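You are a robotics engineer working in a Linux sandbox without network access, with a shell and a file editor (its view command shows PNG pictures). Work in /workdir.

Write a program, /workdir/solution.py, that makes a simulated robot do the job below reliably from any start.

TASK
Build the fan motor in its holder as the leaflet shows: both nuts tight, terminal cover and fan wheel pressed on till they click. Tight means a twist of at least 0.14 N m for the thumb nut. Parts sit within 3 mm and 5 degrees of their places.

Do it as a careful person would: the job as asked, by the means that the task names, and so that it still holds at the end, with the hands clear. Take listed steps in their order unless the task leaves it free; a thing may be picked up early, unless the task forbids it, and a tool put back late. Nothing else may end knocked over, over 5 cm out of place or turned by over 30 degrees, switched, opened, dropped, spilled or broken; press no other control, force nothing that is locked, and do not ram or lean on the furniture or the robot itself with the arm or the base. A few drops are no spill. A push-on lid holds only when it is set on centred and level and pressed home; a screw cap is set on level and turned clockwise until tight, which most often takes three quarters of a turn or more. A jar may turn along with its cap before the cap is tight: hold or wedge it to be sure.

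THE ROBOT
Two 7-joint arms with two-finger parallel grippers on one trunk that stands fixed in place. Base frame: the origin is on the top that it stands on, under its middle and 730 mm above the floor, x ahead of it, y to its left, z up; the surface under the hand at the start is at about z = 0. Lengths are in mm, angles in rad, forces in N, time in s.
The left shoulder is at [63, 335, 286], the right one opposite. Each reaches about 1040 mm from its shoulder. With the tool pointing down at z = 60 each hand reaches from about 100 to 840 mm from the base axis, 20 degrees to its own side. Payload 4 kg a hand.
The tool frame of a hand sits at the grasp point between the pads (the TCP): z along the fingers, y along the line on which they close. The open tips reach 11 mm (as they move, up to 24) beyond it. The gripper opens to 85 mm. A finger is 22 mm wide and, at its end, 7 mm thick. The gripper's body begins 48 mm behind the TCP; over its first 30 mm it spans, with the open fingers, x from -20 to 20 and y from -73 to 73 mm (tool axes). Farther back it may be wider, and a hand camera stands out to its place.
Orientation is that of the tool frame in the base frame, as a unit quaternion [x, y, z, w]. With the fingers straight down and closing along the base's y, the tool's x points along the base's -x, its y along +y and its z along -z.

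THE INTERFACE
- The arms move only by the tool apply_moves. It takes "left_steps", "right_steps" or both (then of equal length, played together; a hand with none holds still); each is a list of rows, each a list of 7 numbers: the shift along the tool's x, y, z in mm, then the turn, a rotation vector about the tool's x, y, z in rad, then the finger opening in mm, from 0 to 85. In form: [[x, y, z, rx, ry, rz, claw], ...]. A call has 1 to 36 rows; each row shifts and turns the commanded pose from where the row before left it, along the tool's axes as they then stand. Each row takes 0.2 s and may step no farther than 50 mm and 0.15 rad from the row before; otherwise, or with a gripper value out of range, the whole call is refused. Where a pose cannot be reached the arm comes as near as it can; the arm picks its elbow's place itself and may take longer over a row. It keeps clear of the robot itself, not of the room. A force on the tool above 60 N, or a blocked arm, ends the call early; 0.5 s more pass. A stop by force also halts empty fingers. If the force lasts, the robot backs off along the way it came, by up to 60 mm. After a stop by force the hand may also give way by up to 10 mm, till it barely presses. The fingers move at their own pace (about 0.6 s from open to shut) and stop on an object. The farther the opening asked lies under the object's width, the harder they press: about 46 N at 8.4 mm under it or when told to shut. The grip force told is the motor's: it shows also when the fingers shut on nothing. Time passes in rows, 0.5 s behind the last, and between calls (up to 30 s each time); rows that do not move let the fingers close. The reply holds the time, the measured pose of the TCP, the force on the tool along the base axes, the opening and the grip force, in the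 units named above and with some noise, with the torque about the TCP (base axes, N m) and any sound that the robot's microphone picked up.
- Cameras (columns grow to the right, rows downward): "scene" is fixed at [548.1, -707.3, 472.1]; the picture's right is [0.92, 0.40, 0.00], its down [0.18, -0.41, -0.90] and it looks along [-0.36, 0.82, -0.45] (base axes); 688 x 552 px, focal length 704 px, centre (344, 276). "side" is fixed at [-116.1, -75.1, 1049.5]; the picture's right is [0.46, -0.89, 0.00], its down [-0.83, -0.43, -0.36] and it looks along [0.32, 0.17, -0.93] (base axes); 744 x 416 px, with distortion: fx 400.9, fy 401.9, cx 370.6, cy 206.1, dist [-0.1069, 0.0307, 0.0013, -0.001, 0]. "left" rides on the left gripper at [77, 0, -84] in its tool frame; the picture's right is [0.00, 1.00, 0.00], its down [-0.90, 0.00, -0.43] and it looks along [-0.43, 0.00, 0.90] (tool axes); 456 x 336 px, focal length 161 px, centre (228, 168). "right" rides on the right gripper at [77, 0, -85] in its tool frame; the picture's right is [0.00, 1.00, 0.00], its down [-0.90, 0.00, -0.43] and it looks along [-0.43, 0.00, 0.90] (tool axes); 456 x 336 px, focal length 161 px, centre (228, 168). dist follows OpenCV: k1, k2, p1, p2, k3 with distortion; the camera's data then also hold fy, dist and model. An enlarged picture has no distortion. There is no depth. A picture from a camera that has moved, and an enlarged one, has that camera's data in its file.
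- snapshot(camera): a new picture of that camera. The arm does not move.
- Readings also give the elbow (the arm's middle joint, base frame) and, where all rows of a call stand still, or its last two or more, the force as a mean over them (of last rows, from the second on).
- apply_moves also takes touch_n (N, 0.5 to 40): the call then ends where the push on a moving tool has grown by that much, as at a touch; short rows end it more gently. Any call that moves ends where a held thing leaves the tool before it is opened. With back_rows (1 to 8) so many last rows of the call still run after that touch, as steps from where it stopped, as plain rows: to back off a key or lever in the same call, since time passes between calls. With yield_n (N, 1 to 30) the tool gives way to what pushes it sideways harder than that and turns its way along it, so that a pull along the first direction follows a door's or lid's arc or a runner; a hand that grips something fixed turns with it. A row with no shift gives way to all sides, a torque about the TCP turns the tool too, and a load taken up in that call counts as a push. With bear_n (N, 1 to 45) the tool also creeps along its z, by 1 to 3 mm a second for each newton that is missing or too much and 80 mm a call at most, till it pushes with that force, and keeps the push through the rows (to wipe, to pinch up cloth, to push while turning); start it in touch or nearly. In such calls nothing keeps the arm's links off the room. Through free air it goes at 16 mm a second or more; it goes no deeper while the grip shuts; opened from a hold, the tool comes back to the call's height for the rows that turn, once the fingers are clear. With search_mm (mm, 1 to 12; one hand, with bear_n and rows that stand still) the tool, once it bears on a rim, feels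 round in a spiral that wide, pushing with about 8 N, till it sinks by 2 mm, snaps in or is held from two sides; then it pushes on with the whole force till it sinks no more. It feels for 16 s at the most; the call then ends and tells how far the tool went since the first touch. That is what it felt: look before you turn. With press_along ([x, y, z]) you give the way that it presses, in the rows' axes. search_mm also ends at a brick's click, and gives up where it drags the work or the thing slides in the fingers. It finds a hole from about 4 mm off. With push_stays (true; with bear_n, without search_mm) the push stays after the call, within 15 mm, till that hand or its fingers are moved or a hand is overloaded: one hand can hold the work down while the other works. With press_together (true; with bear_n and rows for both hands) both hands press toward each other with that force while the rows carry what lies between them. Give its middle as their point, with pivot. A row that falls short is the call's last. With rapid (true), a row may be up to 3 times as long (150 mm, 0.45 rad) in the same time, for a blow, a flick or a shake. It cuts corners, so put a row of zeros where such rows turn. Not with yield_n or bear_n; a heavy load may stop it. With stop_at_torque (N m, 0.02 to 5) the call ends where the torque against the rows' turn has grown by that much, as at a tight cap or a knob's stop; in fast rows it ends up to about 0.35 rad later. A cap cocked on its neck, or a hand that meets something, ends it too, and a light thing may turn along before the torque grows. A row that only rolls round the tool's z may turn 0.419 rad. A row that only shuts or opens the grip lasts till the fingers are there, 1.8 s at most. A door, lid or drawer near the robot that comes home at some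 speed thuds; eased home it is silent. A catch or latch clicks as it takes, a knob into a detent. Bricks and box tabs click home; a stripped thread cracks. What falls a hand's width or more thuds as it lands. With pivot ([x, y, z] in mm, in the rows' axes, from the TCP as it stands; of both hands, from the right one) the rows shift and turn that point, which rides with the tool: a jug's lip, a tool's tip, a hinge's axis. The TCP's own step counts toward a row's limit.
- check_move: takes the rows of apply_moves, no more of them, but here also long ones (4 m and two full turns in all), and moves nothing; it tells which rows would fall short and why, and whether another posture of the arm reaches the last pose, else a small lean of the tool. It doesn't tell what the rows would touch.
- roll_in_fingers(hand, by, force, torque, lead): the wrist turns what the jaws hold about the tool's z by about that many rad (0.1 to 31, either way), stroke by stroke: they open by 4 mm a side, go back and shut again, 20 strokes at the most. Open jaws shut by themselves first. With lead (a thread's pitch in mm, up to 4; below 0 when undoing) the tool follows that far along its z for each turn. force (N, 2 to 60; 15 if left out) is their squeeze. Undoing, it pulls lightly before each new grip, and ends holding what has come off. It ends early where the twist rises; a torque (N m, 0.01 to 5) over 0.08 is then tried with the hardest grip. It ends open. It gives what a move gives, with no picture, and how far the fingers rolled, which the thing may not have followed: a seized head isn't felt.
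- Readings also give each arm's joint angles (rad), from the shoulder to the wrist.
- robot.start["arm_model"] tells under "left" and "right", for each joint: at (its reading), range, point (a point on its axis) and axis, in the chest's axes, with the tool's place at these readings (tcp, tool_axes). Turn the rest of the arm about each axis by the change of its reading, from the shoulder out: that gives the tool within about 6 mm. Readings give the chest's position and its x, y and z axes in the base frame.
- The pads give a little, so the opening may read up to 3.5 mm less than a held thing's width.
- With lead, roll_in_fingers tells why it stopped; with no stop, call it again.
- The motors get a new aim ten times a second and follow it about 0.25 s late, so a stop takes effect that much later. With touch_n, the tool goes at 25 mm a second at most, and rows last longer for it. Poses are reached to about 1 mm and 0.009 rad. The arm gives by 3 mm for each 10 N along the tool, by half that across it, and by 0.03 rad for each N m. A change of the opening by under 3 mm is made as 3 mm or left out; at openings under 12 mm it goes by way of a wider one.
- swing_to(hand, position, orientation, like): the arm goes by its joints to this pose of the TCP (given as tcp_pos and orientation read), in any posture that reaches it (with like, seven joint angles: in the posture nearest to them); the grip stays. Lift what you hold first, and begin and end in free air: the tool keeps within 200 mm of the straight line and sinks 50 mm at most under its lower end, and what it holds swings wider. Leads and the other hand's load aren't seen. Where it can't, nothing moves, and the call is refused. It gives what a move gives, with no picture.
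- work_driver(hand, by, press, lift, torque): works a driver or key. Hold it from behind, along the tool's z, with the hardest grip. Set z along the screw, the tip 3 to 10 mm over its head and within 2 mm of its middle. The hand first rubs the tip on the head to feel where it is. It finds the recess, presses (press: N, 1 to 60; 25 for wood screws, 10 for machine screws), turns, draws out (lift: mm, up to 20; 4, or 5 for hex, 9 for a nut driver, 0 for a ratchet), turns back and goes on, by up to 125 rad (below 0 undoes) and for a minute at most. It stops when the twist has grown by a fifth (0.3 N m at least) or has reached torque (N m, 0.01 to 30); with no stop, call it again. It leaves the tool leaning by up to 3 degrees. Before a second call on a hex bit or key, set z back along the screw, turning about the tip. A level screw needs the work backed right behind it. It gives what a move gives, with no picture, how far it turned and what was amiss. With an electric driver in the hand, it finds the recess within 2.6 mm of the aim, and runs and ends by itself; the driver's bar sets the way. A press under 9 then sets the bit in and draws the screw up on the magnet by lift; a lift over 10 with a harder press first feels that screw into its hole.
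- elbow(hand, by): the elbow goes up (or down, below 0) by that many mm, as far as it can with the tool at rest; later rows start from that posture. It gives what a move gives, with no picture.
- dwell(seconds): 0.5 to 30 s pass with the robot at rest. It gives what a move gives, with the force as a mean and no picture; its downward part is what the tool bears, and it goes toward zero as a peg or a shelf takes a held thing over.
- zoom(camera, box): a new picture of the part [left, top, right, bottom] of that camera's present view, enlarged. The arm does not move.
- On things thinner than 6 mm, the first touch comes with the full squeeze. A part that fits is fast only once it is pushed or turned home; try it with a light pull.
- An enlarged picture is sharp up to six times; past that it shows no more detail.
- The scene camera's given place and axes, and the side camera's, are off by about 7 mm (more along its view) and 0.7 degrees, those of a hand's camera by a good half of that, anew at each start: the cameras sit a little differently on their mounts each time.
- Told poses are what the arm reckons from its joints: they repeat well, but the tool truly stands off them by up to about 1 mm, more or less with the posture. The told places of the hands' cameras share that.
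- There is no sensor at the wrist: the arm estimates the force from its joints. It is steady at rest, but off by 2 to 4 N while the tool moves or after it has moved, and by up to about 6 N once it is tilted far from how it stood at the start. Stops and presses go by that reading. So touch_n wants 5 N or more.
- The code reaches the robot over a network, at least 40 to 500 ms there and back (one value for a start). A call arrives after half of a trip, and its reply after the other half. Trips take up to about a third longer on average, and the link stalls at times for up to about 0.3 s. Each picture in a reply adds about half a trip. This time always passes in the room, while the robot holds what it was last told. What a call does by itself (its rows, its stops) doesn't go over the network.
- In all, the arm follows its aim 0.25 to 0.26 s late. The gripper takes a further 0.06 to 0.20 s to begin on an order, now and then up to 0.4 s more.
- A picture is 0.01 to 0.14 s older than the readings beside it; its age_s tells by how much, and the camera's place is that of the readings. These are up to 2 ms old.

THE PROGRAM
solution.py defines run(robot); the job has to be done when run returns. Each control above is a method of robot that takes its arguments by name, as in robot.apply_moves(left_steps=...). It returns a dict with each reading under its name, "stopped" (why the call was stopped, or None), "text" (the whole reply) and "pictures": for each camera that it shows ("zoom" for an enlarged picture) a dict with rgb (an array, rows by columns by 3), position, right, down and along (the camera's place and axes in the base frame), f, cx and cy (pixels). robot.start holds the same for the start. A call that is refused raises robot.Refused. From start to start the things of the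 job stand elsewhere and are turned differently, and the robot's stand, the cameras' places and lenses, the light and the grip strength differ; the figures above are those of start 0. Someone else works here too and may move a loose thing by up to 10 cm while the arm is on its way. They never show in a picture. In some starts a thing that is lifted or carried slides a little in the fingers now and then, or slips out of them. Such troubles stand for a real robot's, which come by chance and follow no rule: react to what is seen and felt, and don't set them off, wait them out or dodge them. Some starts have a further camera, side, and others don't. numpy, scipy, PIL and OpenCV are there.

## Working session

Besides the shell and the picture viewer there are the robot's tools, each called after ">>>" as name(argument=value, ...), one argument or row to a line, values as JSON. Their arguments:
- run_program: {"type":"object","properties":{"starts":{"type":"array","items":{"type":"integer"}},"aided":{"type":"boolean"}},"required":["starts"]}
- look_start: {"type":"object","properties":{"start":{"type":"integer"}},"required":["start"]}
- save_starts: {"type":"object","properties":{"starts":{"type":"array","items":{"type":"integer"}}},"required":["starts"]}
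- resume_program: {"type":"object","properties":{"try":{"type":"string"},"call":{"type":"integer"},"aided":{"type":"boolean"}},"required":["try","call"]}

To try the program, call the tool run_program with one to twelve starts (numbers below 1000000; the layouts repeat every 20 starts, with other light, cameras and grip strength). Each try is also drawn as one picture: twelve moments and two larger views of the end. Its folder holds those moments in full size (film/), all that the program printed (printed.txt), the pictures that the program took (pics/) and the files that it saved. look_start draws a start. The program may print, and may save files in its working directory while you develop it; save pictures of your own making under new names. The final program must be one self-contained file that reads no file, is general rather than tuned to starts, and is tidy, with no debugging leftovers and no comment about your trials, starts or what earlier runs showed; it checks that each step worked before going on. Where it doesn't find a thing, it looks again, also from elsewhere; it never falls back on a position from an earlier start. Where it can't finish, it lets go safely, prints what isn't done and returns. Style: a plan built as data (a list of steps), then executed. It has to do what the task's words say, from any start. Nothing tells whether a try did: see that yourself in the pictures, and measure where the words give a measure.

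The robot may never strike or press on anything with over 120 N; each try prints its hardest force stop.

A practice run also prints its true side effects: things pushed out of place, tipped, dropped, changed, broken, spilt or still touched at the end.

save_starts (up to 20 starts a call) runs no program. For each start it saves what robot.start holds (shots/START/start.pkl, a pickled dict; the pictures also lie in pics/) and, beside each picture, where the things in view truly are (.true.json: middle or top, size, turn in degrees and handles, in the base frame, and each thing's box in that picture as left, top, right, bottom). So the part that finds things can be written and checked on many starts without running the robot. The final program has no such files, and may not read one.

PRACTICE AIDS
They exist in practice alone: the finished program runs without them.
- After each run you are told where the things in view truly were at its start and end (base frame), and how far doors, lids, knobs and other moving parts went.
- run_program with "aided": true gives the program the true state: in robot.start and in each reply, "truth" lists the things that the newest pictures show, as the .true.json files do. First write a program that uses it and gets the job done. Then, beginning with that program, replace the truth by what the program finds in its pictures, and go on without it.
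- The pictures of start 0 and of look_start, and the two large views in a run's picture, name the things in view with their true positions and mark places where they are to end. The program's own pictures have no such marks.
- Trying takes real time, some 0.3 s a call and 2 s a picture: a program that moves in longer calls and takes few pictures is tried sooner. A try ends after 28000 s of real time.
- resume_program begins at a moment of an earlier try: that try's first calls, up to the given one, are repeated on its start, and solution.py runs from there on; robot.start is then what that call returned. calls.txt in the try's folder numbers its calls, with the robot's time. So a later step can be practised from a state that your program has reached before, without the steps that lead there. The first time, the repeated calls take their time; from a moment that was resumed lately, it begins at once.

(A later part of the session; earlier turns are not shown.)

```bash
cd /workdir && wc -l src/*.py && cat build.py && cat src/a_geometry.py src/b_shapes.py
```

```text
   69 src/a_geometry.py
  217 src/b_shapes.py
  253 src/c_vision.py
  127 src/d_arms.py
  139 src/e_hands.py
  168 src/f_bench.py
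  342 src/g_find.py
  277 src/h_work.py
  286 src/i_build.py
 1878 total
import sys,glob
src='\n\n'.join(open(f).read() for f in sorted(glob.glob('/workdir/src/*.py')))
open('/workdir/tmp/sol.py','w').write(src)
extra=''.join('\n\n'+open(f).read() for f in sys.argv[1:])
open('/workdir/solution.py','w').write(src+extra)
"""Builds the fan motor in its holder, following the leaflet.

The parts are found with the hand cameras by fitting their shapes to the edges in the pictures.
PLAN lists the leaflet's steps; each is carried out and then checked. Lengths are in mm.
"""
import contextlib
import functools
import itertools
from collections import Counter
from dataclasses import dataclass, field, replace

import cv2
import numpy as np
from scipy import ndimage
from scipy.spatial.transform import Rotation


# ---------------------------------------------------------------- poses (4 x 4 matrices)

def shift(x=0.0, y=0.0, z=0.0):
    pose = np.eye(4)
    pose[:3, 3] = x, y, z
    return pose


def turn(x=0.0, y=0.0, z=0.0):
    """The turn by a rotation vector, in rad."""
    pose = np.eye(4)
    pose[:3, :3] = cv2.Rodrigues(np.array([x, y, z], float))[0]
    return pose


def twist(six):
    return shift(*six[:3]) @ turn(*six[3:6])


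def inverse(pose):
    back = np.eye(4)
    back[:3, :3] = pose[:3, :3].T
    back[:3, 3] = -pose[:3, :3].T @ pose[:3, 3]
    return back


def moved(pose, points):
    """The points as a pose, or each of a stack of poses, places them."""
    if pose.ndim > 2:
        return points @ pose[:, :3, :3].swapaxes(1, 2) + pose[:, None, :3, 3]
    return np.asarray(points, float) @ pose[:3, :3].T + pose[:3, 3]


def rotation_vector(pose):
    return Rotation.from_matrix(pose[:3, :3]).as_rotvec()


def distance(a, b):
    return float(np.linalg.norm(a[:3, 3] - b[:3, 3]))


def standing(x, y, yaw=0.0, z=0.0):
    return shift(x, y, z) @ turn(z=yaw)


def pointing_down(yaw, pitch=0.0, roll=0.0):
    """Tool orientation. At yaw 0 the camera is on the robot's side; pitch leans the wrist away from it."""
    return turn(z=yaw) @ turn(y=pitch) @ turn(x=roll) @ np.diag([-1.0, 1.0, -1.0, 1.0])


def unit(vectors):
    return vectors / np.maximum(np.linalg.norm(vectors, axis=-1, keepdims=True), 1e-9)
# ---------------------------------------------------------------- shapes of the parts

def outline(half, corner, spacing):
    """Points along a rounded rectangle about the origin, with their outward normals."""
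    points, normals = [], []
    core = np.array(half) - corner
    for k, signs in enumerate(((1, 1), (-1, 1), (-1, -1), (1, -1))):
        centre = core * signs
        count = int(np.ceil(corner * np.pi / 2 / spacing)) if corner > 0.9 else 0
        for angle in (k + (np.arange(count) + 0.5) / max(count, 1)) * np.pi / 2:
            normals.append((np.cos(angle), np.sin(angle)))
            points.append(centre + corner * np.array(normals[-1]))
        normal = np.array([-np.sin(k * np.pi / 2), np.cos(k * np.pi / 2)])
        length = 2 * core[k % 2]
        count = int(round(length / spacing))
        for along in (np.arange(count) + 0.5) * length / max(count, 1):
            normals.append(normal)
            points.append(centre + corner * normal + along * np.array([-normal[1], normal[0]]))
    return np.array(points), np.array(normals)


@dataclass
class Prism:
    """An upright prism over a rounded rectangle. `shows` names its edges that are looked for."""
    half: tuple
    z: tuple
    corner: float = 0.0
    at: tuple = (0.0, 0.0)
    holes: tuple = ()
    shows: str = "top bottom sides holes"

    def distance(self, points, holes=False):
        x = np.abs(points[..., 0] - self.at[0]) - self.half[0] + self.corner
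        y = np.abs(points[..., 1] - self.at[1]) - self.half[1] + self.corner
        flat = np.hypot(np.maximum(x, 0), np.maximum(y, 0)) + np.minimum(np.maximum(x, y), 0) - self.corner
        for hx, hy, radius in self.holes if holes else ():
            flat = np.maximum(flat, radius - np.hypot(points[..., 0] - hx, points[..., 1] - hy))
        z = np.maximum(self.z[0] - points[..., 2], points[..., 2] - self.z[1])
        return np.hypot(np.maximum(flat, 0), np.maximum(z, 0)) + np.minimum(np.maximum(flat, z), 0)

    def hides(self, points, eye):
        """Which of the points lie behind this prism as seen from the eye."""
        rays = eye - points
        rays[np.abs(rays) < 1e-9] = 1e-9
        low = (np.r_[np.subtract(self.at, self.half), self.z[0]] - points) / rays
        high = (np.r_[np.add(self.at, self.half), self.z[1]] - points) / rays
        enter = np.maximum(np.minimum(low, high).max(1), 0)
        leave = np.minimum(np.maximum(low, high).min(1), 1)
        hidden = enter < leave
        if hidden.any() and (self.corner or self.holes):
            along = np.linspace(enter[hidden], leave[hidden], 10).T[:, :, None]
            probes = points[hidden, None] + along * rays[hidden, None]
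            hidden[hidden] = (self.distance(probes, holes=True) < 1e-6).any(1)
        return hidden

    def rims(self, spacing):
        """Level edges, each as points, directions, and the way out of the material."""
        loops = []
        points, normals = outline(self.half, self.corner, spacing)
        for name, z, up in (("bottom", self.z[0], 0.3), ("top", self.z[1], 1.0)):
            if name in self.shows:
                loops.append((points + self.at, normals, z, up))
        for x, y, radius in self.holes if "holes" in self.shows else ():
            points, normals = outline((radius, radius), radius, min(spacing, radius / 2.5))
            loops.append((points + (x, y), -normals, self.z[1], 1.0))
        return [np.column_stack([p, np.full(len(p), z), -n[:, 1], n[:, 0], 0 * n[:, 0], n, np.full(len(p), up)])
                for p, n, z, up in loops]

    def flanks(self, eye, spacing):
        """Upright edges: sharp corners, and where a round corner turns away from the eye."""
        if "sides" not in self.shows:
            return []
        heights = np.arange(self.z[0] + spacing, self.z[1] - spacing / 2, 1.5 * spacing)
        lines = []
        for signs in itertools.product((1, -1), repeat=2):
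            centre = self.at + (np.array(self.half) - self.corner) * signs
            normals = [unit(np.array(signs, float))]
            if self.corner:
                towards = eye[:2] - centre
                span = np.linalg.norm(towards)
                opening = np.arccos(self.corner / max(span, self.corner))
                angles = np.arctan2(towards[1], towards[0]) + np.array([opening, -opening])
                normals = [n for n in np.column_stack([np.cos(angles), np.sin(angles)])
                           if (n * signs >= 0).all() and span > 2 * self.corner + 15]
            lines += [[(*(centre + self.corner * n), z, 0, 0, 1, *n, 0) for z in heights] for n in normals]
        return [np.array(line) for line in lines if line]


def disc(radius, low, high, bore=0.0, at=(0.0, 0.0), shows="top bottom sides holes"):
    return Prism((radius, radius), (low, high), radius, at, ((*at, bore),) if bore else (), shows)


def bevelled(radius, low, high, bore=0.0, at=(0.0, 0.0), bevel=0.5, foot=True, mouth=0.6):
    """A ring or pin with bevelled top edges."""
    return [disc(radius, low + (bevel if foot else 0), high - bevel, bore, at),
            disc(radius - bevel, high - bevel, high, bore and bore + mouth, at, "top holes")]


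@dataclass
class Shape:
    """Prisms, further edges (`curves`), and further room that it takes up (`swept`)."""
    prisms: list
    spacing: float = 1.2
    curves: list = field(default_factory=list)
    swept: list = field(default_factory=list)

    def __post_init__(self):
        self.rims = self.curves + [rim for prism in self.prisms for rim in prism.rims(self.spacing)]
        self.height = max(prism.z[1] for prism in self.prisms)
        extent = np.vstack([np.add(prism.at, np.outer((1, -1), prism.half)) for prism in self.prisms]
                           + [curve[:, :2] for curve in self.curves])
        low, high = extent.min(0), extent.max(0)
        self.corners = np.array(list(itertools.product(*zip(low, high), (0.0, self.height))))
        self.middle = self.corners.mean(0)
        self.radius = np.linalg.norm(self.corners[0] - self.middle)
        hull = np.vstack([rim[::4, :3] for rim in self.rims] + [(*self.middle[:2], 0)])
        self.balls = np.column_stack([hull, np.ones(len(hull))])

    def edges(self, eye):
        """The edge points that the shape itself does not hide from the eye."""
        edges = np.vstack(self.rims + [line for prism in self.prisms for line in prism.flanks(eye, self.spacing)])
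        return edges[~self.hides(edges[:, :3] + 0.25 * edges[:, 6:], eye)]

    def distance(self, points):
        return np.min([prism.distance(points, holes=True) for prism in self.prisms + self.swept], 0)

    def hides(self, points, eye, swept=False):
        return np.any([prism.hides(points, eye) for prism in self.prisms + self.swept * swept], 0)


def hollow(half, corner, z, x=0.0):
    """The rim of an opening in a part's underside."""
    points, normals = outline(half, corner, 1.2)
    ones = np.ones((len(points), 1))
    return np.hstack([points + (x, 0), z * ones, normals[:, ::-1] * (-1, 1), 0 * ones, -normals, -ones])


def fan_blades():
    """The rims of the five pitched blades: straight flanks and an oval tip."""
    angles = np.linspace(-1.95, 1.95, 31)
    tip = np.column_stack([44 + 18 * np.cos(angles), 21.7 * np.sin(angles)])
    flank = np.linspace((13, -6.9), tip[0], 10, endpoint=False)
    rim = np.column_stack([np.vstack([flank, tip, flank[::-1] * (1, -1)]), np.zeros(51)])
    along = unit(np.gradient(rim, axis=0))
    blades = [shift(z=28.4) @ turn(z=k * 2 * np.pi / 5) @ turn(x=0.29) for k in range(5)]
    return [np.column_stack([moved(blade, rim), along @ blade[:3, :3].T, 0 * rim + (0, 0, 1)]) for blade in blades]


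PLATE = 14.0
STUD = 28.0
STUD_TOP = 91.7
STUD_HOLES = ((-STUD, 0, 2.75), (STUD, 0, 2.75))
BAR_HOLES = [hollow((3, 3), 3, 0.2, x) for x in (-STUD, 0, STUD)]
TERMINAL = 46.0

SHAPES = {
    "bracket": Shape(
        [Prism((58, 55), (6, PLATE), 3, (0, 15), tuple((x, y, 2.6) for x in (-48, 48) for y in (-28, 58)), "top holes"),
         Prism((9.9, 6), (PLATE, 39.6), 0, (0, TERMINAL))]
        + [prism for x in (-STUD, STUD) for prism in (disc(2.5, PLATE, 90.5, at=(x, 0), shows="sides"),
                                                      disc(1.5, 90.5, STUD_TOP, at=(x, 0), shows="top"))], 2.5,
        swept=[Prism((75, 72), (0, 13.5), 0, (0, 15))]),
    "bush": Shape([disc(8, 0.4, 11.6, 2.8)]),
    "spacer": Shape(bevelled(6.15, 0, 19, 2.8), 1.0),
    "collar": Shape(bevelled(7.5, 0, 8, 3.3)),
    "nut": Shape([disc(7, 0.3, 8), disc(10.6, 8.5, 19.7, 3.0)], curves=[hollow((3, 3), 3, 0.3)]),
    "cover": Shape([Prism((10.25, 6.25), (0, 13.8))], curves=[hollow((8.2, 4.2), 0, 0)]),
    "bridge": Shape([Prism((38, 11), (0.2, 8), 8), disc(8, 8.3, 10.6, 3.2)]
                    + [disc(6, 8.3, 13.7, 2.75, (x, 0)) for x in (-STUD, STUD)], 1.5, BAR_HOLES),
    "strap": Shape([Prism((38, 11), (0.2, 8), 8, holes=STUD_HOLES), disc(8, 8.3, 10.6, 3.2)], 1.5, BAR_HOLES),
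    "stator": Shape(
        [Prism((36, 25), (0, 14), 6, holes=STUD_HOLES + ((0, 0, 15.6),)),
         Prism((16, 14), (0, 22), 4, (0, TERMINAL), shows=""), Prism((8, 4), (22, 29.2), 0, (0, TERMINAL))]
        + [prism for sign in (-1, 1) for prism in (Prism((5.2, 15.4), (0, 13.7), 0, (sign * 24.6, 40.4)),
                                                   Prism((1, 16), (0, 25), 0, (sign * 18, 47), shows="top"))], 2.0),
    "rotor": Shape([disc(2.9, 0.5, 13, shows="bottom sides"), disc(5.5, 13.2, 16, shows="bottom"), disc(15, 16.5, 30.5),
                    disc(7.4, 31, 39.8), disc(2.9, 40, 75, shows="bottom sides"), disc(2, 75, 76, shows="top")]),
    "fan": Shape([disc(11, 0, 28, shows=""), disc(11, 28.4, 47)], 2.0,
                 fan_blades() + [hollow((radius, radius), radius, 0) for radius in (3.2, 10.7)],
                 [disc(radius, low, high, at=moved(turn(z=k * 2 * np.pi / 5), (out, 0, 0))[:2]) for k in range(5)
                  for radius, low, high, out in ((12, 24, 32.4, 21), (21, 21, 35, 42))]),
}
GRIPPED_SHAPES = dict(SHAPES, bush=Shape([disc(7.5, 0.4, 11.6, 2.6)]))
HOLDER = Shape([Prism((75, 72), (0, 8), 0, (0, 15), shows="top bottom"), Prism((66, 63), (8, 13.5), 0, (0, 15), shows="top")])


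def tipped(degrees, height, over, spin=0.0):
    """The pose of a part tipped about y, with the point of its axis at `over` that high over the origin."""
    return shift(z=height) @ turn(y=np.radians(degrees)) @ turn(z=spin) @ shift(z=-over)


UPRIGHT = np.eye(4)
# The ways in which a part may lie after a fall, each with its width along y (None if it is held as when upright).
FALLS = {
    "bush": [(tipped(90, 8, 7), 16)],
    "spacer": [(tipped(90, 6.15, 11), 12.3)],
    "collar": [(tipped(90, 7.5, 4), 15)],
    "nut": [(tipped(90, 10.6, 14), 21.5), (tipped(66, 11.9, 14), 21.5), (tipped(180, 6, 14), 21.5)],
    "cover": [(tipped(90, 6.25, 8, np.pi / 2), 20.6), (tipped(90, 10.25, 8), 12.6), (tipped(180, 7, 7, np.pi / 2), 20.6)],
    "bridge": [(tipped(90, 11, 4, np.pi / 2), 76), (tipped(180, 10, 4, np.pi / 2), 76)],
    "strap": [(tipped(90, 11, 4, np.pi / 2), 76), (tipped(180, 7, 4, np.pi / 2), 76)],
    "stator": [],
    "rotor": [(tipped(90, 15, 25), 30), (tipped(105, 16, 25), 30)],
    "fan": [(tipped(30, 5.5, 0, -0.6), None), (tipped(180, 47, 0), None)],
}


def rests(kind):
    return [UPRIGHT] + [pose for pose, _ in FALLS[kind]]


def finger_shape(opening):
    """What the fingers hide, in the tool frame."""
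    face, tip = opening / 2, tip_reach(opening)
    return Shape([Prism(half, z, at=(0, sign * y), shows="") for sign in (1, -1) for half, z, y in (
        ((12, 5), (tip - 12, tip + 1), face + 5.1), ((12.5, 8), (tip - 38, tip - 12), face + 8.1),
        ((21, 20), (-75, tip - 38), max(face - 25, 8) + 21))])
```

```bash
cd /workdir && cat src/c_vision.py src/d_arms.py
```

```text
# ---------------------------------------------------------------- fitting shapes to pictures

MAT, PLAIN, DARK, BLUE, GOLD, ORANGE, RED, GLARE, UNSEEN = range(9)
TABLE = ((-100, 760), (-700, 820))


def mat_tone(picture):
    """The log colour of the green mat, which serves as the camera's white balance."""
    red, green, blue = picture["rgb"].astype(float).transpose(2, 0, 1)
    return np.log(np.median(picture["rgb"][(green > 1.08 * red) & (green > 1.03 * blue)], 0) + 16)


@dataclass
class Outline:
    """A shape's edge points where a picture has shown them. It can be fitted like a shape."""
    points: np.ndarray
    middle: np.ndarray

    def edges(self, eye):
        return self.points


class View:
    """A picture, the pose of its camera, its colours and its edges. `blinds` are shapes that block the sight."""

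    def __init__(self, picture, camera, mat, blinds=()):
        self.rgb = picture["rgb"]
        self.focal = picture["f"]
        self.centre = np.array([picture["cx"], picture["cy"]]) - 0.5
        self.size = np.array(self.rgb.shape[1::-1])
        self.camera = camera
        self.mat = mat
        self.blinds = list(blinds)
        self._slopes = {}

    def crop(self, points, margin=12):
        pixels = self.project(points)
        low = np.clip(pixels.min(0) - margin, 0, self.size - 8).astype(int)
        high = np.clip(pixels.max(0) + margin, low + 8, self.size).astype(int)
        cx, cy = self.centre + 0.5 - low
        picture = dict(rgb=self.rgb[low[1]:high[1], low[0]:high[0]], f=self.focal, cx=cx, cy=cy)
        return View(picture, self.camera, self.mat, self.blinds)

    def tone(self, blur):
        """The log colour, with the mat's as zero."""
        return cv2.GaussianBlur(np.log(self.rgb + np.float32(16)) - self.mat.astype(np.float32), (0, 0), blur)

    def colours(self):
        red, green, blue = cv2.split(self.tone(0.7))
        vividness, hue = cv2.cartToPolar(red - green - 0.2, blue - green - 0.11, angleInDegrees=True)
        colours = np.where(green < -0.3, DARK, PLAIN).astype(np.uint8)
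        for colour, low, high in ((RED, 0, 30), (BLUE, 90, 165), (GOLD, 240, 298), (ORANGE, 298, 333), (RED, 333, 361)):
            colours[(vividness > 0.22) & (hue >= low) & (hue < high)] = colour
        colours[(np.hypot(red - green, blue - green) < 0.11) & (green > -0.8)] = MAT
        colours[(colours <= PLAIN) & (self.rgb[..., :2].min(-1) > 235)] = GLARE
        return colours

    def colours_at(self, points):
        return self.colours[tuple(np.rint(self.project(points)).astype(int).clip(0, self.size - 1).T[::-1])]

    def on_table(self, layer, cell, height=0.0, outside=UNSEEN):
        """A layer of the picture, laid out on a level grid over the table: rows along x, columns along y."""
        grid = np.array([[0, cell, TABLE[0][0]], [cell, 0, TABLE[1][0]], [0, 0, height], [0, 0, 1]])
        lens = np.array([[self.focal, 0, self.centre[0]], [0, self.focal, self.centre[1]], [0, 0, 1]])
        size = [len(np.arange(*span, cell)) for span in TABLE[::-1]]
        return cv2.warpPerspective(layer, lens @ inverse(self.camera)[:3] @ grid, size, borderValue=outside,
                                   flags=cv2.INTER_NEAREST | cv2.WARP_INVERSE_MAP)

    def silhouette(self, shape, pose, others=(), swept=False):
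        """Colours on a grid round the shape, where the shape shows in it, and where other things do."""
        corners = self.project(moved(pose, shape.middle + 1.25 * (shape.corners - shape.middle)))
        low, high = np.maximum(corners.min(0) - 6, 0), np.minimum(corners.max(0) + 6, self.size - 1)
        stride = int(max(high - low) / 60) + 1
        pixels = np.mgrid[int(low[0]):int(max(high[0], low[0] + 1)):stride,
                          int(low[1]):int(max(high[1], low[1] + 1)):stride].T.clip(0, self.size - 1)
        rays = np.dstack([(pixels - self.centre) / self.focal, np.ones(pixels.shape[:2])]).reshape(-1, 3)
        middle = moved(inverse(self.camera) @ pose, shape.middle)[2]
        to_shape = inverse(pose) @ self.camera
        inside = shape.hides(moved(to_shape, rays * (middle + 2 * shape.radius)), to_shape[:3, 3], swept)
        blocked = ~self.unhidden(moved(self.camera, rays * (middle - 0.3 * shape.radius)), others)
        return self.colours[pixels[..., 1], pixels[..., 0]], *(mask.reshape(pixels.shape[:2]) for mask in (inside, blocked))

    def pixels(self, local):
        """Where points given in the camera's frame show."""
        return local[..., :2] / np.maximum(local[..., 2:], 1.0) * self.focal + self.centre

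    def project(self, points):
        return self.pixels(moved(inverse(self.camera), points))

    def covers(self, pixels, margin=3):
        return np.all((pixels > margin) & (pixels < self.size - 1 - margin), -1)

    def scale(self, point):
        """Pixels per mm at that point."""
        return self.focal / max(moved(inverse(self.camera), point)[2], 1.0)

    def slopes(self, blur):
        if blur not in self._slopes:
            soft = self.tone(blur)
            self._slopes[blur] = [cv2.Sobel(soft, cv2.CV_32F, 1 - k, k) * (0.31 * np.hypot(blur, 0.8)) for k in (0, 1)]
        return self._slopes[blur]

    def contrast(self, pixels, normals, blur):
        """The step in log colour across the normals, for pixels of shape (rows, columns, 2)."""
        pixels = pixels.astype(np.float32)
        dx, dy = (cv2.remap(slope, pixels, None, cv2.INTER_LINEAR) for slope in self.slopes(blur))
        return np.sqrt(((dx * normals[..., :1] + dy * normals[..., 1:]) ** 2).mean(-1))

    def unhidden(self, points, others=()):
        free = self.covers(self.project(points))
        for shape, pose in [*self.blinds, *others]:
            back = inverse(pose)
            free[free] = ~shape.hides(moved(back, points[free]), moved(back, self.camera[:3, 3]), swept=True)
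        return free

    def edges(self, shape, pose, others=()):
        """The shape's edge points that can be seen, with their directions, in the shape's frame."""
        edges = shape.edges(moved(inverse(pose), self.camera[:3, 3]))
        return edges[self.unhidden(moved(pose, edges[:, :3] + 0.25 * edges[:, 6:]), others), :6]

    def trace(self, edges, to_camera):
        """Pixels of edge points, and the normals of the edges there."""
        pixels = self.pixels(moved(to_camera, edges[:, :3]))
        along = unit(self.pixels(moved(to_camera, edges[:, :3] + 0.2 * edges[:, 3:6])) - pixels)
        return pixels, along[..., ::-1] * (-1, 1)

    def nearest_edges(self, pixels, normals, reach):
        """For each pixel, how far along its normal the likeliest edge lies, and that edge's contrast."""
        steps = np.linspace(-1.6, 1.6, 33) * reach
        blur = 0.7 if reach < 5 else 1.2
        profile = self.contrast(pixels[:, None] + steps[:, None] * normals[:, None], normals[:, None], blur)
        before, here, after = profile[:, :-2], profile[:, 1:-1], profile[:, 2:]
        merit = (here >= before) * (here > after) * np.sqrt(here) * np.exp(-0.5 * (steps[1:-1] / (0.7 * reach)) ** 2)
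        best = (np.arange(len(pixels)), merit.argmax(1))
        bend = np.minimum(before[best] - 2 * here[best] + after[best], -1e-9)
        fine = np.clip(0.5 * (before[best] - after[best]) / bend, -0.5, 0.5) * (steps[1] - steps[0])
        return steps[1:-1][best[1]] + fine, here[best] * (merit[best] > 0)

    def outline(self, shape, pose, others):
        """The shape's edge points, each drawn onto the nearest clear edge of the picture."""
        edges, to_camera = self.edges(shape, pose, others), inverse(self.camera) @ pose
        pixels, normals = self.trace(edges, to_camera)
        offsets, contrasts = self.nearest_edges(pixels, normals, 3)
        points = moved(to_camera, edges[:, :3])
        points[:, :2] += normals * offsets[:, None] * points[:, 2:] / self.focal
        drawn = np.hstack([moved(inverse(to_camera), points), edges[:, 3:], 0 * points])
        return Outline(drawn[contrasts > 0.07], shape.middle)


@dataclass
class Fit:
    values: np.ndarray
    support: float
    count: int
    pose: np.ndarray = None


def fit_edges(sights, sigmas, reaches):
    """Adjusts unknowns, each zero give or take its sigma, till the edges of shapes lie on those of pictures.

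    A sight is (view, shape, others, to_camera), where to_camera(unknowns) gives the shape's pose in the
    camera's frame and `others` are (shape, pose) pairs that may hide it.
    """
    sigmas = np.asarray(sigmas, float)
    values = np.zeros(len(sigmas))
    free = np.flatnonzero(sigmas > 0)
    support, edges = np.zeros(0), []
    for round_, reach in enumerate(reaches):
        if round_ % 3 == 0:
            edges = [view.edges(shape, view.camera @ to_camera(values), others)
                     for view, shape, others, to_camera in sights]
        slopes, offsets, contrasts = [], [], []
        for (view, _, _, to_camera), points in zip(sights, edges):
            if len(points) == 0:
                continue
            pixels, normals = view.trace(points, to_camera(values))
            nudged = [view.pixels(moved(to_camera(values + 1e-3 * sigmas * (np.arange(len(values)) == k)),
                                        points[:, :3])) for k in free]
            slopes.append(np.stack([((other - pixels) * normals).sum(1) * 1e3 for other in nudged], 1))
            offset, contrast = view.nearest_edges(pixels, normals, reach)
            offsets.append(offset)
            contrasts.append(contrast)
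        if not slopes:
            break
        slope, offset, contrast = np.vstack(slopes), np.concatenate(offsets), np.concatenate(contrasts)
        clear = np.clip((contrast - 0.025) / 0.08, 0, 1)
        step = np.zeros(len(free))
        for _ in range(4):
            weight = clear / (1 + ((offset - slope @ step) / (0.4 * reach)) ** 2) ** 2 / 1.5 ** 2
            normal = slope.T @ (slope * weight[:, None]) + np.eye(len(free))
            step = np.linalg.solve(normal, slope.T @ (weight * offset) - values[free] / sigmas[free])
        values[free] += step * sigmas[free]
        support = clear * (np.abs(offset - slope @ step) < 1.3)
    return Fit(values, float(support.mean()) if len(support) else 0.0, len(support))


def refit(views, shape, pose, sigmas, others=(), reaches=(8, 5, 3, 2, 1.5, 1.5), axes=np.eye(4)):
    """Fits a shape's shift along the axes and its turn about them, through its own middle."""
    pivot = axes.copy()
    pivot[:3, 3] = moved(pose, shape.middle)
    local = inverse(pivot) @ pose

    def sight(view):
        return view, shape, others, lambda values: inverse(view.camera) @ pivot @ twist(values) @ local

    fit = fit_edges([sight(view) for view in views], sigmas, reaches)
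    fit.pose = pivot @ twist(fit.values) @ local
    return fit


def edge_merits(view, edges, poses, blur):
    """For each of the poses, how well it lays the edge points on edges of the picture."""
    if len(edges) == 0:
        return np.zeros(len(poses))
    edges, merits = edges[::len(edges) // 150 + 1], []
    for first in range(0, len(poses), 300):
        contrast = view.contrast(*view.trace(edges, inverse(view.camera) @ np.array(poses[first:first + 300])), blur)
        merits.append((contrast / (contrast + 0.15)).sum(1))
    return np.concatenate(merits)


def search_edges(view, edges, poses, blur):
    return poses[edge_merits(view, edges, poses, blur).argmax()]


class StrayEdges:
    """The edges in a view that none of the solids accounts for, sorted into eight directions."""

    def __init__(self, view, centre, solids):
        self.view, self.scale = view, view.scale(centre)
        unknown = np.ones(view.size[::-1], bool)
        for shape, pose in solids:
            edges = view.edges(shape, pose, [other for other in solids if other[1] is not pose])
            unknown[tuple(np.rint(view.project(moved(pose, edges[:, :3]))).astype(int).T[::-1])] = False
        stray = ndimage.distance_transform_edt(unknown) > 1.6 * self.scale
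        dx, dy = view.slopes(0.8)
        steps = np.dstack([np.sqrt(((dx * np.cos(angle) + dy * np.sin(angle)) ** 2).mean(-1))
                           for angle in np.arange(8) * np.pi / 8]).astype(np.float32)
        steps = np.maximum(steps - 1.2 * np.roll(steps, 4, 2) - 0.02, 0) * stray[..., None]
        self.strengths = steps / (steps + 0.08)

    def merits(self, edges, poses, blur):
        """For each of the poses, how well it lays the edge points within `blur` mm of stray edges."""
        reach = round(blur * self.scale)
        near = cv2.dilate(self.strengths, cv2.getStructuringElement(cv2.MORPH_ELLIPSE, (2 * reach + 1,) * 2))
        near, merits = cv2.GaussianBlur(near, (0, 0), reach / 2 + 0.3), []
        for batch in np.array_split(poses, len(poses) // 1000 + 1):
            pixels, normals = self.view.trace(edges, inverse(self.view.camera) @ batch)
            columns, rows = np.rint(pixels).astype(int).clip(0, self.view.size - 1).T
            ways = np.rint(np.arctan2(*normals.T[::-1]) * 8 / np.pi).astype(int) % 8
            merits.append(near[rows, columns, ways].mean(0))
        return np.concatenate(merits)
# ---------------------------------------------------------------- the robot's own shape and reach

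CAMERA_MOUNT = np.array([[0.0, -0.9027, -0.4303, 77.0],
                         [1.0, 0.0, 0.0, 0.0],
                         [0.0, -0.4303, 0.9027, -84.4],
                         [0.0, 0.0, 0.0, 1.0]])
CAMERA_MOUNT[:3, :3] = Rotation.from_matrix(CAMERA_MOUNT[:3, :3]).as_matrix()
WRIST_BEHIND_TCP = 309.0


def tip_reach(opening):
    """How far the finger tips stand beyond the TCP: the fingers swing on links."""
    return np.sqrt(57.5 ** 2 - (opening / 2 - 5.7) ** 2) - 33.2


def finger_balls(opening):
    """Balls (x, y, z, radius) that fill the two fingers, in the tool frame."""
    face, tip = opening / 2, tip_reach(opening)
    side = [(x, face + 3.5, tip - 3.5, 3.5) for x in (-7.5, -2.5, 2.5, 7.5)]
    side += [(x, face + 5, tip - 11, 5) for x in (-6, 0, 6)]
    side += [(x, face + 7, tip - z, 7) for x in (-4, 4) for z in (21, 32)]
    side += [(0, face + 16, tip - 47, 16), (0, face + 28, tip - 55, 15), (0, 42 + opening / 8, -65, 23), (0, 17, -72, 20)]
    return np.array([(x, sign * y, z, r) for x, y, z, r in side for sign in (1, -1)])


HAND_BALLS = np.array([(0, 0, -85, 25), (0, 0, -112, 42), (0, 0, -150, 42), (0, 0, -190, 42), (0, 0, -230, 42),
                       (0, 0, -270, 45), (0, 0, -309, 50), (82, 0, -94, 22), (55, 0, -110, 15),
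                       (-52, 0, -100, 28), (60, 25, -180, 28), (60, -25, -180, 28)], float)


def rod(start, end, radius, spacing=25.0):
    start, end = np.asarray(start, float), np.asarray(end, float)
    centres = np.linspace(start, end, int(np.linalg.norm(end - start) / spacing) + 2)
    return np.column_stack([centres, np.full(len(centres), radius)])


def placed(pose, balls):
    return np.column_stack([moved(pose, balls[:, :3]), balls[:, 3]])


def gap(balls, others):
    """The least distance between two sets of balls; the first set may have leading batch axes."""
    flat = balls.reshape(-1, 4)
    squares = (flat[:, :3] ** 2).sum(1)[:, None] + (others[:, :3] ** 2).sum(1) - 2 * flat[:, :3] @ others[:, :3].T
    gaps = (np.sqrt(np.maximum(squares, 0)) - others[:, 3]).min(1) - flat[:, 3]
    return gaps.reshape(balls.shape[:-1]).min(-1)


MAST_BALLS = np.vstack([rod((0, 0, 5), (0, 0, 60), 48), rod((-13, 0, 108), (-150, 0, 730), 23),
                        [(-170, 0, 800, 130)]] + [rod((-110, y, 99), (58, y, 99), 13, 12) for y in (-17, 0, 17)])


class Arm:
    """Kinematics of one arm, from the model that the robot gives at the start."""

    def __init__(self, side, start):
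        model = start["arm_model"][side]
        chest, axes = np.array(start["chest position"]), np.array(start["chest axes"])
        self.zero = np.array(model["at"])
        self.limits = np.array(model["range"])
        self.points = chest + np.array(model["point"]) @ axes
        self.axes = unit(np.array(model["axis"]) @ axes)
        self.tool = shift(*(chest + np.array(model["tcp"]) @ axes))
        self.tool[:3, :3] = Rotation.from_matrix((np.array(model["tool_axes"]) @ axes).T).as_matrix()
        self.shoulder = np.array([*self.points[0, :2], self.points[1, 2]])
        self.column = np.vstack([rod((*self.shoulder[:2], 0), self.shoulder, 50), (*self.shoulder, 68)])

    def chain(self, joints):
        """The tool pose, and a point on each joint's axis with that axis."""
        pose, points, axes = np.eye(4), [], []
        for point, axis, angle in zip(self.points, self.axes, np.asarray(joints) - self.zero):
            points.append(pose[:3, :3] @ point + pose[:3, 3])
            axes.append(pose[:3, :3] @ axis)
            link = turn(*(axis * angle))
            link[:3, 3] = point - link[:3, :3] @ point
            pose = pose @ link
        return pose @ self.tool, np.array(points), np.array(axes)

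    def links(self, joints):
        """The tool pose and balls that fill the upper arm and the forearm."""
        tool, points, _ = self.chain(joints)
        return tool, rod(points[1], points[3], 50, 35), rod(points[3], points[5], 47, 35)

    @functools.lru_cache(8)
    def balls(self, joints):
        tool, upper, fore = self.links(joints)
        return np.vstack([self.column, upper, fore, placed(tool, HAND_BALLS), placed(tool, finger_balls(85)[-8:])])

    def across(self, wrist):
        """The level direction at right angles to the arm's plane."""
        return unit(np.cross((0, 0, 1), wrist - self.shoulder))

    def elbow_out(self, joints):
        tool, points, _ = self.chain(joints)
        return (points[3] - self.shoulder) @ self.across(moved(tool, (0, 0, -WRIST_BEHIND_TCP)))

    def in_reach(self, wrists):
        span = np.linalg.norm(wrists - self.shoulder, axis=-1)
        return (span > 268) & (span < 712)

    def solve(self, tool, elbow_out=0.0, near=None):
        """Joint angles for a tool pose, the elbow up and that far beside the arm's plane. None if out of reach."""
        wrist = moved(tool, (0, 0, -WRIST_BEHIND_TCP))
        if not self.in_reach(wrist):
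            return None
        ahead, across = wrist - self.shoulder, self.across(wrist)
        if near is None:
            joints = np.array([np.arctan2(ahead[1], ahead[0]) * np.sign(self.axes[0, 2]), 0.5, 0, 1.7, 0, 0.94, 0])
            reached, _, axes = self.chain(joints)
            joints[6] = np.arctan2(np.cross(reached[:3, 0], tool[:3, 0]) @ axes[6], reached[:3, 0] @ tool[:3, 0])
        else:
            joints = np.array(near, float)
        for _ in range(40):
            reached, points, axes = self.chain(joints)
            error = np.r_[tool[:3, 3] - reached[:3, 3], 300 * rotation_vector(tool @ inverse(reached)),
                          elbow_out - (points[3] - self.shoulder) @ across]
            if np.abs(error).max() < 0.5:
                break
            elbow = np.r_[np.cross(axes[:3], points[3] - points[:3]) @ across, np.zeros(4)]
            slope = np.vstack([np.cross(axes, reached[:3, 3] - points).T, 300 * axes.T, elbow])
            step = np.linalg.solve(slope.T @ slope + 100 * np.eye(7), slope.T @ error)
            joints += step * min(1.0, 0.4 / np.abs(step).max())
        if near is None:
            joints[6] = (joints[6] + np.pi) % (2 * np.pi) - np.pi
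        margin = np.array([0.3, 0.3, 0.3, 0.04, 0.3, 0.1, 0.12])
        within = np.all((joints > self.limits[:, 0] + margin) & (joints < self.limits[:, 1] - margin))
        return joints if within and joints[5] > 0.2 and np.abs(error[:6]).max() < 2 else None
```

```bash
cd /workdir && cat src/e_hands.py src/f_bench.py
```

```text
# ---------------------------------------------------------------- moving a hand and taking pictures

class Trouble(Exception):
    """A step did not go as planned."""


class NoWay(Trouble):
    """A move cannot be made, and has not been begun."""


class Hand:
    """One arm with its gripper and camera. `readings` is shared by both hands and holds the last reply."""

    def __init__(self, robot, side, readings):
        self.robot, self.side, self.readings = robot, side, readings
        self.sign = 1 if side == "left" else -1
        self.arm = Arm(side, robot.start)
        self.aim = self.tool
        self.claw = 85.0
        self.lens = np.eye(4)
        self.holding = None
        self.sounds = ""
        self.park = shift(400, 370 * self.sign, 470) @ pointing_down(-0.7 * self.sign)
        self.park_joints = self.arm.solve(self.park)
        picture = robot.start["pictures"][side]
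        self.mat = mat_tone(picture)
        self.wide = View(picture, np.eye(4), self.mat)

    @property
    def tool(self):
        pose = shift(*self.readings[self.side + "_tcp_pos"])
        pose[:3, :3] = Rotation.from_quat(self.readings[self.side + "_orientation"]).as_matrix()
        return pose

    @property
    def joints(self):
        return np.array(self.readings[self.side + "_joint angles"])

    @property
    def opening(self):
        return self.readings[self.side + "_gripper_width"]

    @property
    def force(self):
        return np.array(self.readings[self.side + "_wrist_force"])

    @property
    def grips(self):
        return self.opening > 2 and self.readings[self.side + "_grip_force"] > 2.5

    @property
    def load(self):
        """Balls round the held part, in the tool frame."""
        return [placed(self.holding.pose, self.holding.shape.balls)] if self.holding else []

    def call(self, control, **arguments):
        try:
            reply = getattr(self.robot, control)(**arguments)
        except self.robot.Refused as refusal:
            raise NoWay(f"{control} was refused: {refusal}") from None
        self.readings.update(reply)
        self.sounds += str(reply.get("heard") or "")
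        return reply

    def rows(self, start, goals, step):
        """Rows that lead in straight lines through the goals."""
        rows = []
        for goal in goals:
            spin = rotation_vector(inverse(start) @ goal)
            most_turn = 0.4 if np.hypot(*spin[:2]) < 1e-6 and distance(start, goal) < 1e-6 else 0.14
            count = int(np.ceil(max(1, distance(start, goal) / step, np.linalg.norm(spin) / most_turn)))
            stride = (goal[:3, 3] - start[:3, 3]) / count
            for k in range(count):
                axes = (start @ turn(*(spin * k / count)))[:3, :3]
                rows.append([*map(float, stride @ axes), *map(float, spin / count), float(self.claw)])
            start = goal
        return rows

    def go(self, *goals, claw=None, step=40.0, rest=0, **options):
        """Moves through the tool poses and rests for some rows. Returns the reply."""
        self.claw = self.claw if claw is None else float(np.clip(claw, 0, 85))
        rows = self.rows(self.aim, goals, step) + [[0.0] * 6 + [self.claw]] * rest
        for first in range(0, len(rows), 36):
            reply = self.call("apply_moves", **{self.side + "_steps": rows[first:first + 36]}, **options)
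            if reply["stopped"]:
                break
        self.aim = self.tool if reply["stopped"] or "bear_n" in options else (goals or [self.aim])[-1]
        return reply

    def glide(self, *goals, **options):
        """Moves through free air; any stop is trouble."""
        stopped = self.go(*goals, **options)["stopped"]
        if stopped or distance(self.tool, self.aim) > 5:
            self.aim = self.tool
            raise Trouble(stopped or f"the {self.side} arm fell short")

    def rise(self, height):
        """Goes straight up till the TCP is at least that high. After a push, the first stretch only unloads the arm."""
        for _ in range(3):
            if self.aim[2, 3] < height - 1:
                stopped = self.go(shift(z=height - self.aim[2, 3]) @ self.aim, step=15, rest=1)["stopped"]
                if stopped:
                    raise Trouble(stopped)
                if distance(self.tool, self.aim) > 1.5:
                    self.aim = self.tool

    def swing(self, goal, joints):
        reply = self.call("swing_to", hand=self.side, position=goal[:3, 3].tolist(), like=joints.tolist(),
                          orientation=Rotation.from_matrix(goal[:3, :3]).as_quat().tolist())
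        self.aim = self.tool if reply["stopped"] else goal
        if reply["stopped"]:
            raise Trouble(reply["stopped"])

    def zoom(self, corner, size):
        box = [float(edge) for edge in (*corner, *(corner + size))]
        return self.call("zoom", camera=self.side, box=box)["pictures"]["zoom"]

    def view(self, picture):
        axes = np.array([picture[name] for name in ("right", "down", "along")]).T
        tool = self.tool
        tool[:3, :3] = Rotation.from_matrix(axes @ CAMERA_MOUNT[:3, :3].T).as_matrix()
        view = View(picture, tool @ CAMERA_MOUNT @ self.lens, self.mat, [(finger_shape(self.opening), tool)])
        view.tool = tool
        return view

    def overview(self):
        """Six enlarged pictures, joined to one of all that shows as far down as the fingers."""
        size = self.wide.size / 3
        tiles = [[self.zoom(size * (column, row), size) for column in range(3)] for row in range(2)]
        return self.view(dict(tiles[0][0], rgb=np.vstack([np.hstack([tile["rgb"] for tile in row]) for row in tiles])))

    def look(self, points, margin=5.0):
        """An enlarged picture that shows the points, with a margin in mm."""
        local = moved(inverse(self.tool @ CAMERA_MOUNT @ self.lens), points)
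        pixels = self.wide.pixels(local)
        low, high = pixels.min(0), pixels.max(0)
        size = high - low + 2 * margin * self.wide.focal / max(local[:, 2].min(), 50)
        size = self.wide.size * np.clip((size / self.wide.size).max(), 1 / 6, 0.99)
        return self.view(self.zoom(np.clip((low + high - size) / 2, 0, self.wide.size - size), size))
# ---------------------------------------------------------------- the bench, and ways over it

CELL = 4.0
LEVELS = np.array([20, 28, 36, 48, *range(60, 300, 20), 340, 400, 500, 1000])
VIAS = ((380, 170, 300), (250, 0, 200), (230, -150, 190))


@dataclass(eq=False)
class Thing:
    kind: str
    pose: np.ndarray
    outline: Outline = None
    inspected: bool = False

    @property
    def shape(self):
        return SHAPES[self.kind]

    @property
    def corners(self):
        return moved(self.pose, self.shape.corners)

    @property
    def middle(self):
        return moved(self.pose, self.shape.middle)

    def is_near(self, other, within):
        return self.kind == other.kind and np.linalg.norm(self.middle - other.middle) < within


class Bench:
    """What is known to lie where, and how a hand gets about without touching it.

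    `motor` is the bracket's pose, `fitted` holds parts in the bracket's frame, `loose` those on the table,
    and `clutter` holds, for each of the LEVELS, a map of distances from all else that reaches up to it.
    """

    def __init__(self, robot):
        readings = dict(robot.start)
        self.hands = [Hand(robot, side, readings) for side in ("left", "right")]
        self.motor = None
        self.fitted = []
        self.loose = []
        self.clutter = None

    def other(self, hand):
        return self.hands[hand is self.hands[0]]

    @property
    def top(self):
        """The height of the motor as far as it is built."""
        return max([STUD_TOP] + [part.pose[2, 3] + part.shape.height for part in self.fitted])

    def assembly(self):
        """Shapes and poses of the bracket and of the parts on it."""
        if self.motor is None:
            return []
        return [(SHAPES["bracket"], self.motor)] + [(part.shape, self.motor @ part.pose) for part in self.fitted]

    def solids(self, skip=None):
        return self.assembly() + [(thing.shape, thing.pose) for thing in self.loose if thing is not skip]

    def things_gap(self, balls, skip=None):
        """The least distance of the balls from the motor and the loose parts, up to 40 mm."""
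        least = 40.0
        for shape, pose in self.solids(skip):
            local = moved(inverse(pose), balls[:, :3])
            near = np.linalg.norm(local - shape.middle, axis=1) - balls[:, 3] < shape.radius + 40
            if near.any():
                least = min(least, (shape.distance(local[near]) - balls[near, 3]).min())
        return least

    def room_gap(self, balls, skip=None):
        """The least distance of the balls from all that stands on the table."""
        if self.clutter is None:
            return self.things_gap(balls, skip)
        cells = np.clip(np.rint((balls[:, :2] - np.array(TABLE)[:, 0]) / CELL), 0, np.array(self.clutter.shape[:2]) - 1)
        level = self.clutter[tuple(cells.astype(int).T)]
        gaps = np.hypot(level, np.maximum(balls[:, 2:3] - LEVELS, 0)).min(1) - balls[:, 3] - CELL / 2
        return min(gaps.min(), self.things_gap(balls, skip))

    def leeway(self, hand, joints, opening, load=(), planning=False):
        """The free space round an arm in this posture, in mm. Planning takes the other arm to be parked."""
        other = self.other(hand)
        tool, upper, fore = hand.arm.links(joints)
        balls = placed(tool, np.vstack([HAND_BALLS + (0, 0, 0, 5), finger_balls(opening), *load]))
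        body = np.vstack([MAST_BALLS, other.arm.balls(tuple(other.park_joints if planning else other.joints))])
        return min((balls[:, 2] - balls[:, 3]).min(), self.room_gap(np.vstack([balls, fore])),
                   gap(np.vstack([balls, upper, fore]), body) - 12, gap(balls, hand.arm.column) - 12)

    def posture(self, hand, tool, opening):
        """Joint angles that reach the tool pose with nothing in the way, or None."""
        for elbow_out in (0, 80, -80):
            joints = hand.arm.solve(tool, elbow_out)
            if joints is not None and self.leeway(hand, joints, opening, planning=True) > 0:
                return joints
        return None

    def straight(self, hand, joints, start, goal, opening, planning=False):
        """The joint angles at the end of a straight move, or None if it is out of reach or touches something."""
        count = int(distance(start, goal) / 15) + 1
        elbow_out = hand.arm.elbow_out(joints)
        for part in np.arange(1, count + 1) / count:
            joints = hand.arm.solve(shift(*(part * (goal - start)[:3, 3])) @ start, elbow_out, joints)
            if joints is None or self.leeway(hand, joints, opening, planning=planning) < 0:
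                return None
        return joints

    def posture_above(self, hand, tool, opening, rise):
        """The posture that far above a tool pose, if the hand can go straight down from there, or None."""
        joints = self.posture(hand, tool, opening)
        if joints is not None:
            return self.straight(hand, joints, tool, shift(z=rise) @ tool, opening, planning=True)
        return None

    def sweep_is_clear(self, hand, start, end, margin):
        count = int(np.abs(end - start).max() / 0.04) + 2
        needed = np.minimum(2.5 * np.minimum(np.arange(count), np.arange(count)[::-1]), margin)
        return all(self.leeway(hand, joints, hand.opening, hand.load) > needed[k]
                   for k, joints in enumerate(np.linspace(start, end, count)) if k)

    def raised(self, hand, pose, joints):
        """The pose and poses straight above it, with their postures, as far up as the way is free."""
        ladder = [(pose, joints)]
        for _ in range(5):
            joints = self.straight(hand, joints, pose, shift(z=35) @ pose, hand.opening)
            if joints is None or pose[2, 3] > 270:
                break
            pose = shift(z=35) @ pose
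            ladder.append((pose, joints))
        return ladder

    def route(self, hand, goal, joints, rung):
        """The way to the goal: a pose straight above the hand, then poses and postures to swing to.

        A higher rung makes the swings begin and end higher up, and at last forces a detour.
        """
        ladders = self.raised(hand, hand.aim, hand.joints), self.raised(hand, goal, joints)
        ends = sorted(itertools.product(*(ladder[min(rung, len(ladder) - 1):] for ladder in ladders)),
                      key=lambda pair: pair[0][0][2, 3] + pair[1][0][2, 3])
        vias = [shift(x, y * hand.sign, z) @ pointing_down(np.pi - 0.6 * hand.sign) for x, y, z in VIAS]
        detours = [[]] * (rung < 3) + [[(via, hand.arm.solve(via))] for via in vias]
        for margin, stops, (first, last) in itertools.product((15, 6, 0), detours, ends):
            postures = [posture for _, posture in (first, *stops, last)]
            if all(self.sweep_is_clear(hand, a, b, margin) for a, b in zip(postures, postures[1:])):
                return first[0], [*stops, last]
        raise NoWay(f"there is no free way for the {hand.side} hand")

    def follow(self, hand, goal, joints):
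        for rung in (0, 2, 3):
            up, stops = self.route(hand, goal, joints, rung)
            hand.rise(up[2, 3])
            with contextlib.suppress(NoWay):
                for pose, posture in stops:
                    hand.swing(pose, posture)
                if distance(goal, hand.aim) > 1:
                    hand.glide(goal)
                return
        raise NoWay(f"the {hand.side} arm refuses every way")

    def park(self, hand):
        if distance(hand.tool, hand.park) > 10:
            self.follow(hand, hand.park, hand.park_joints)

    def travel(self, hand, goal, joints):
        """Takes the hand to a pose in free air, with the other hand out of the way."""
        self.park(self.other(hand))
        self.follow(hand, goal, joints)
```

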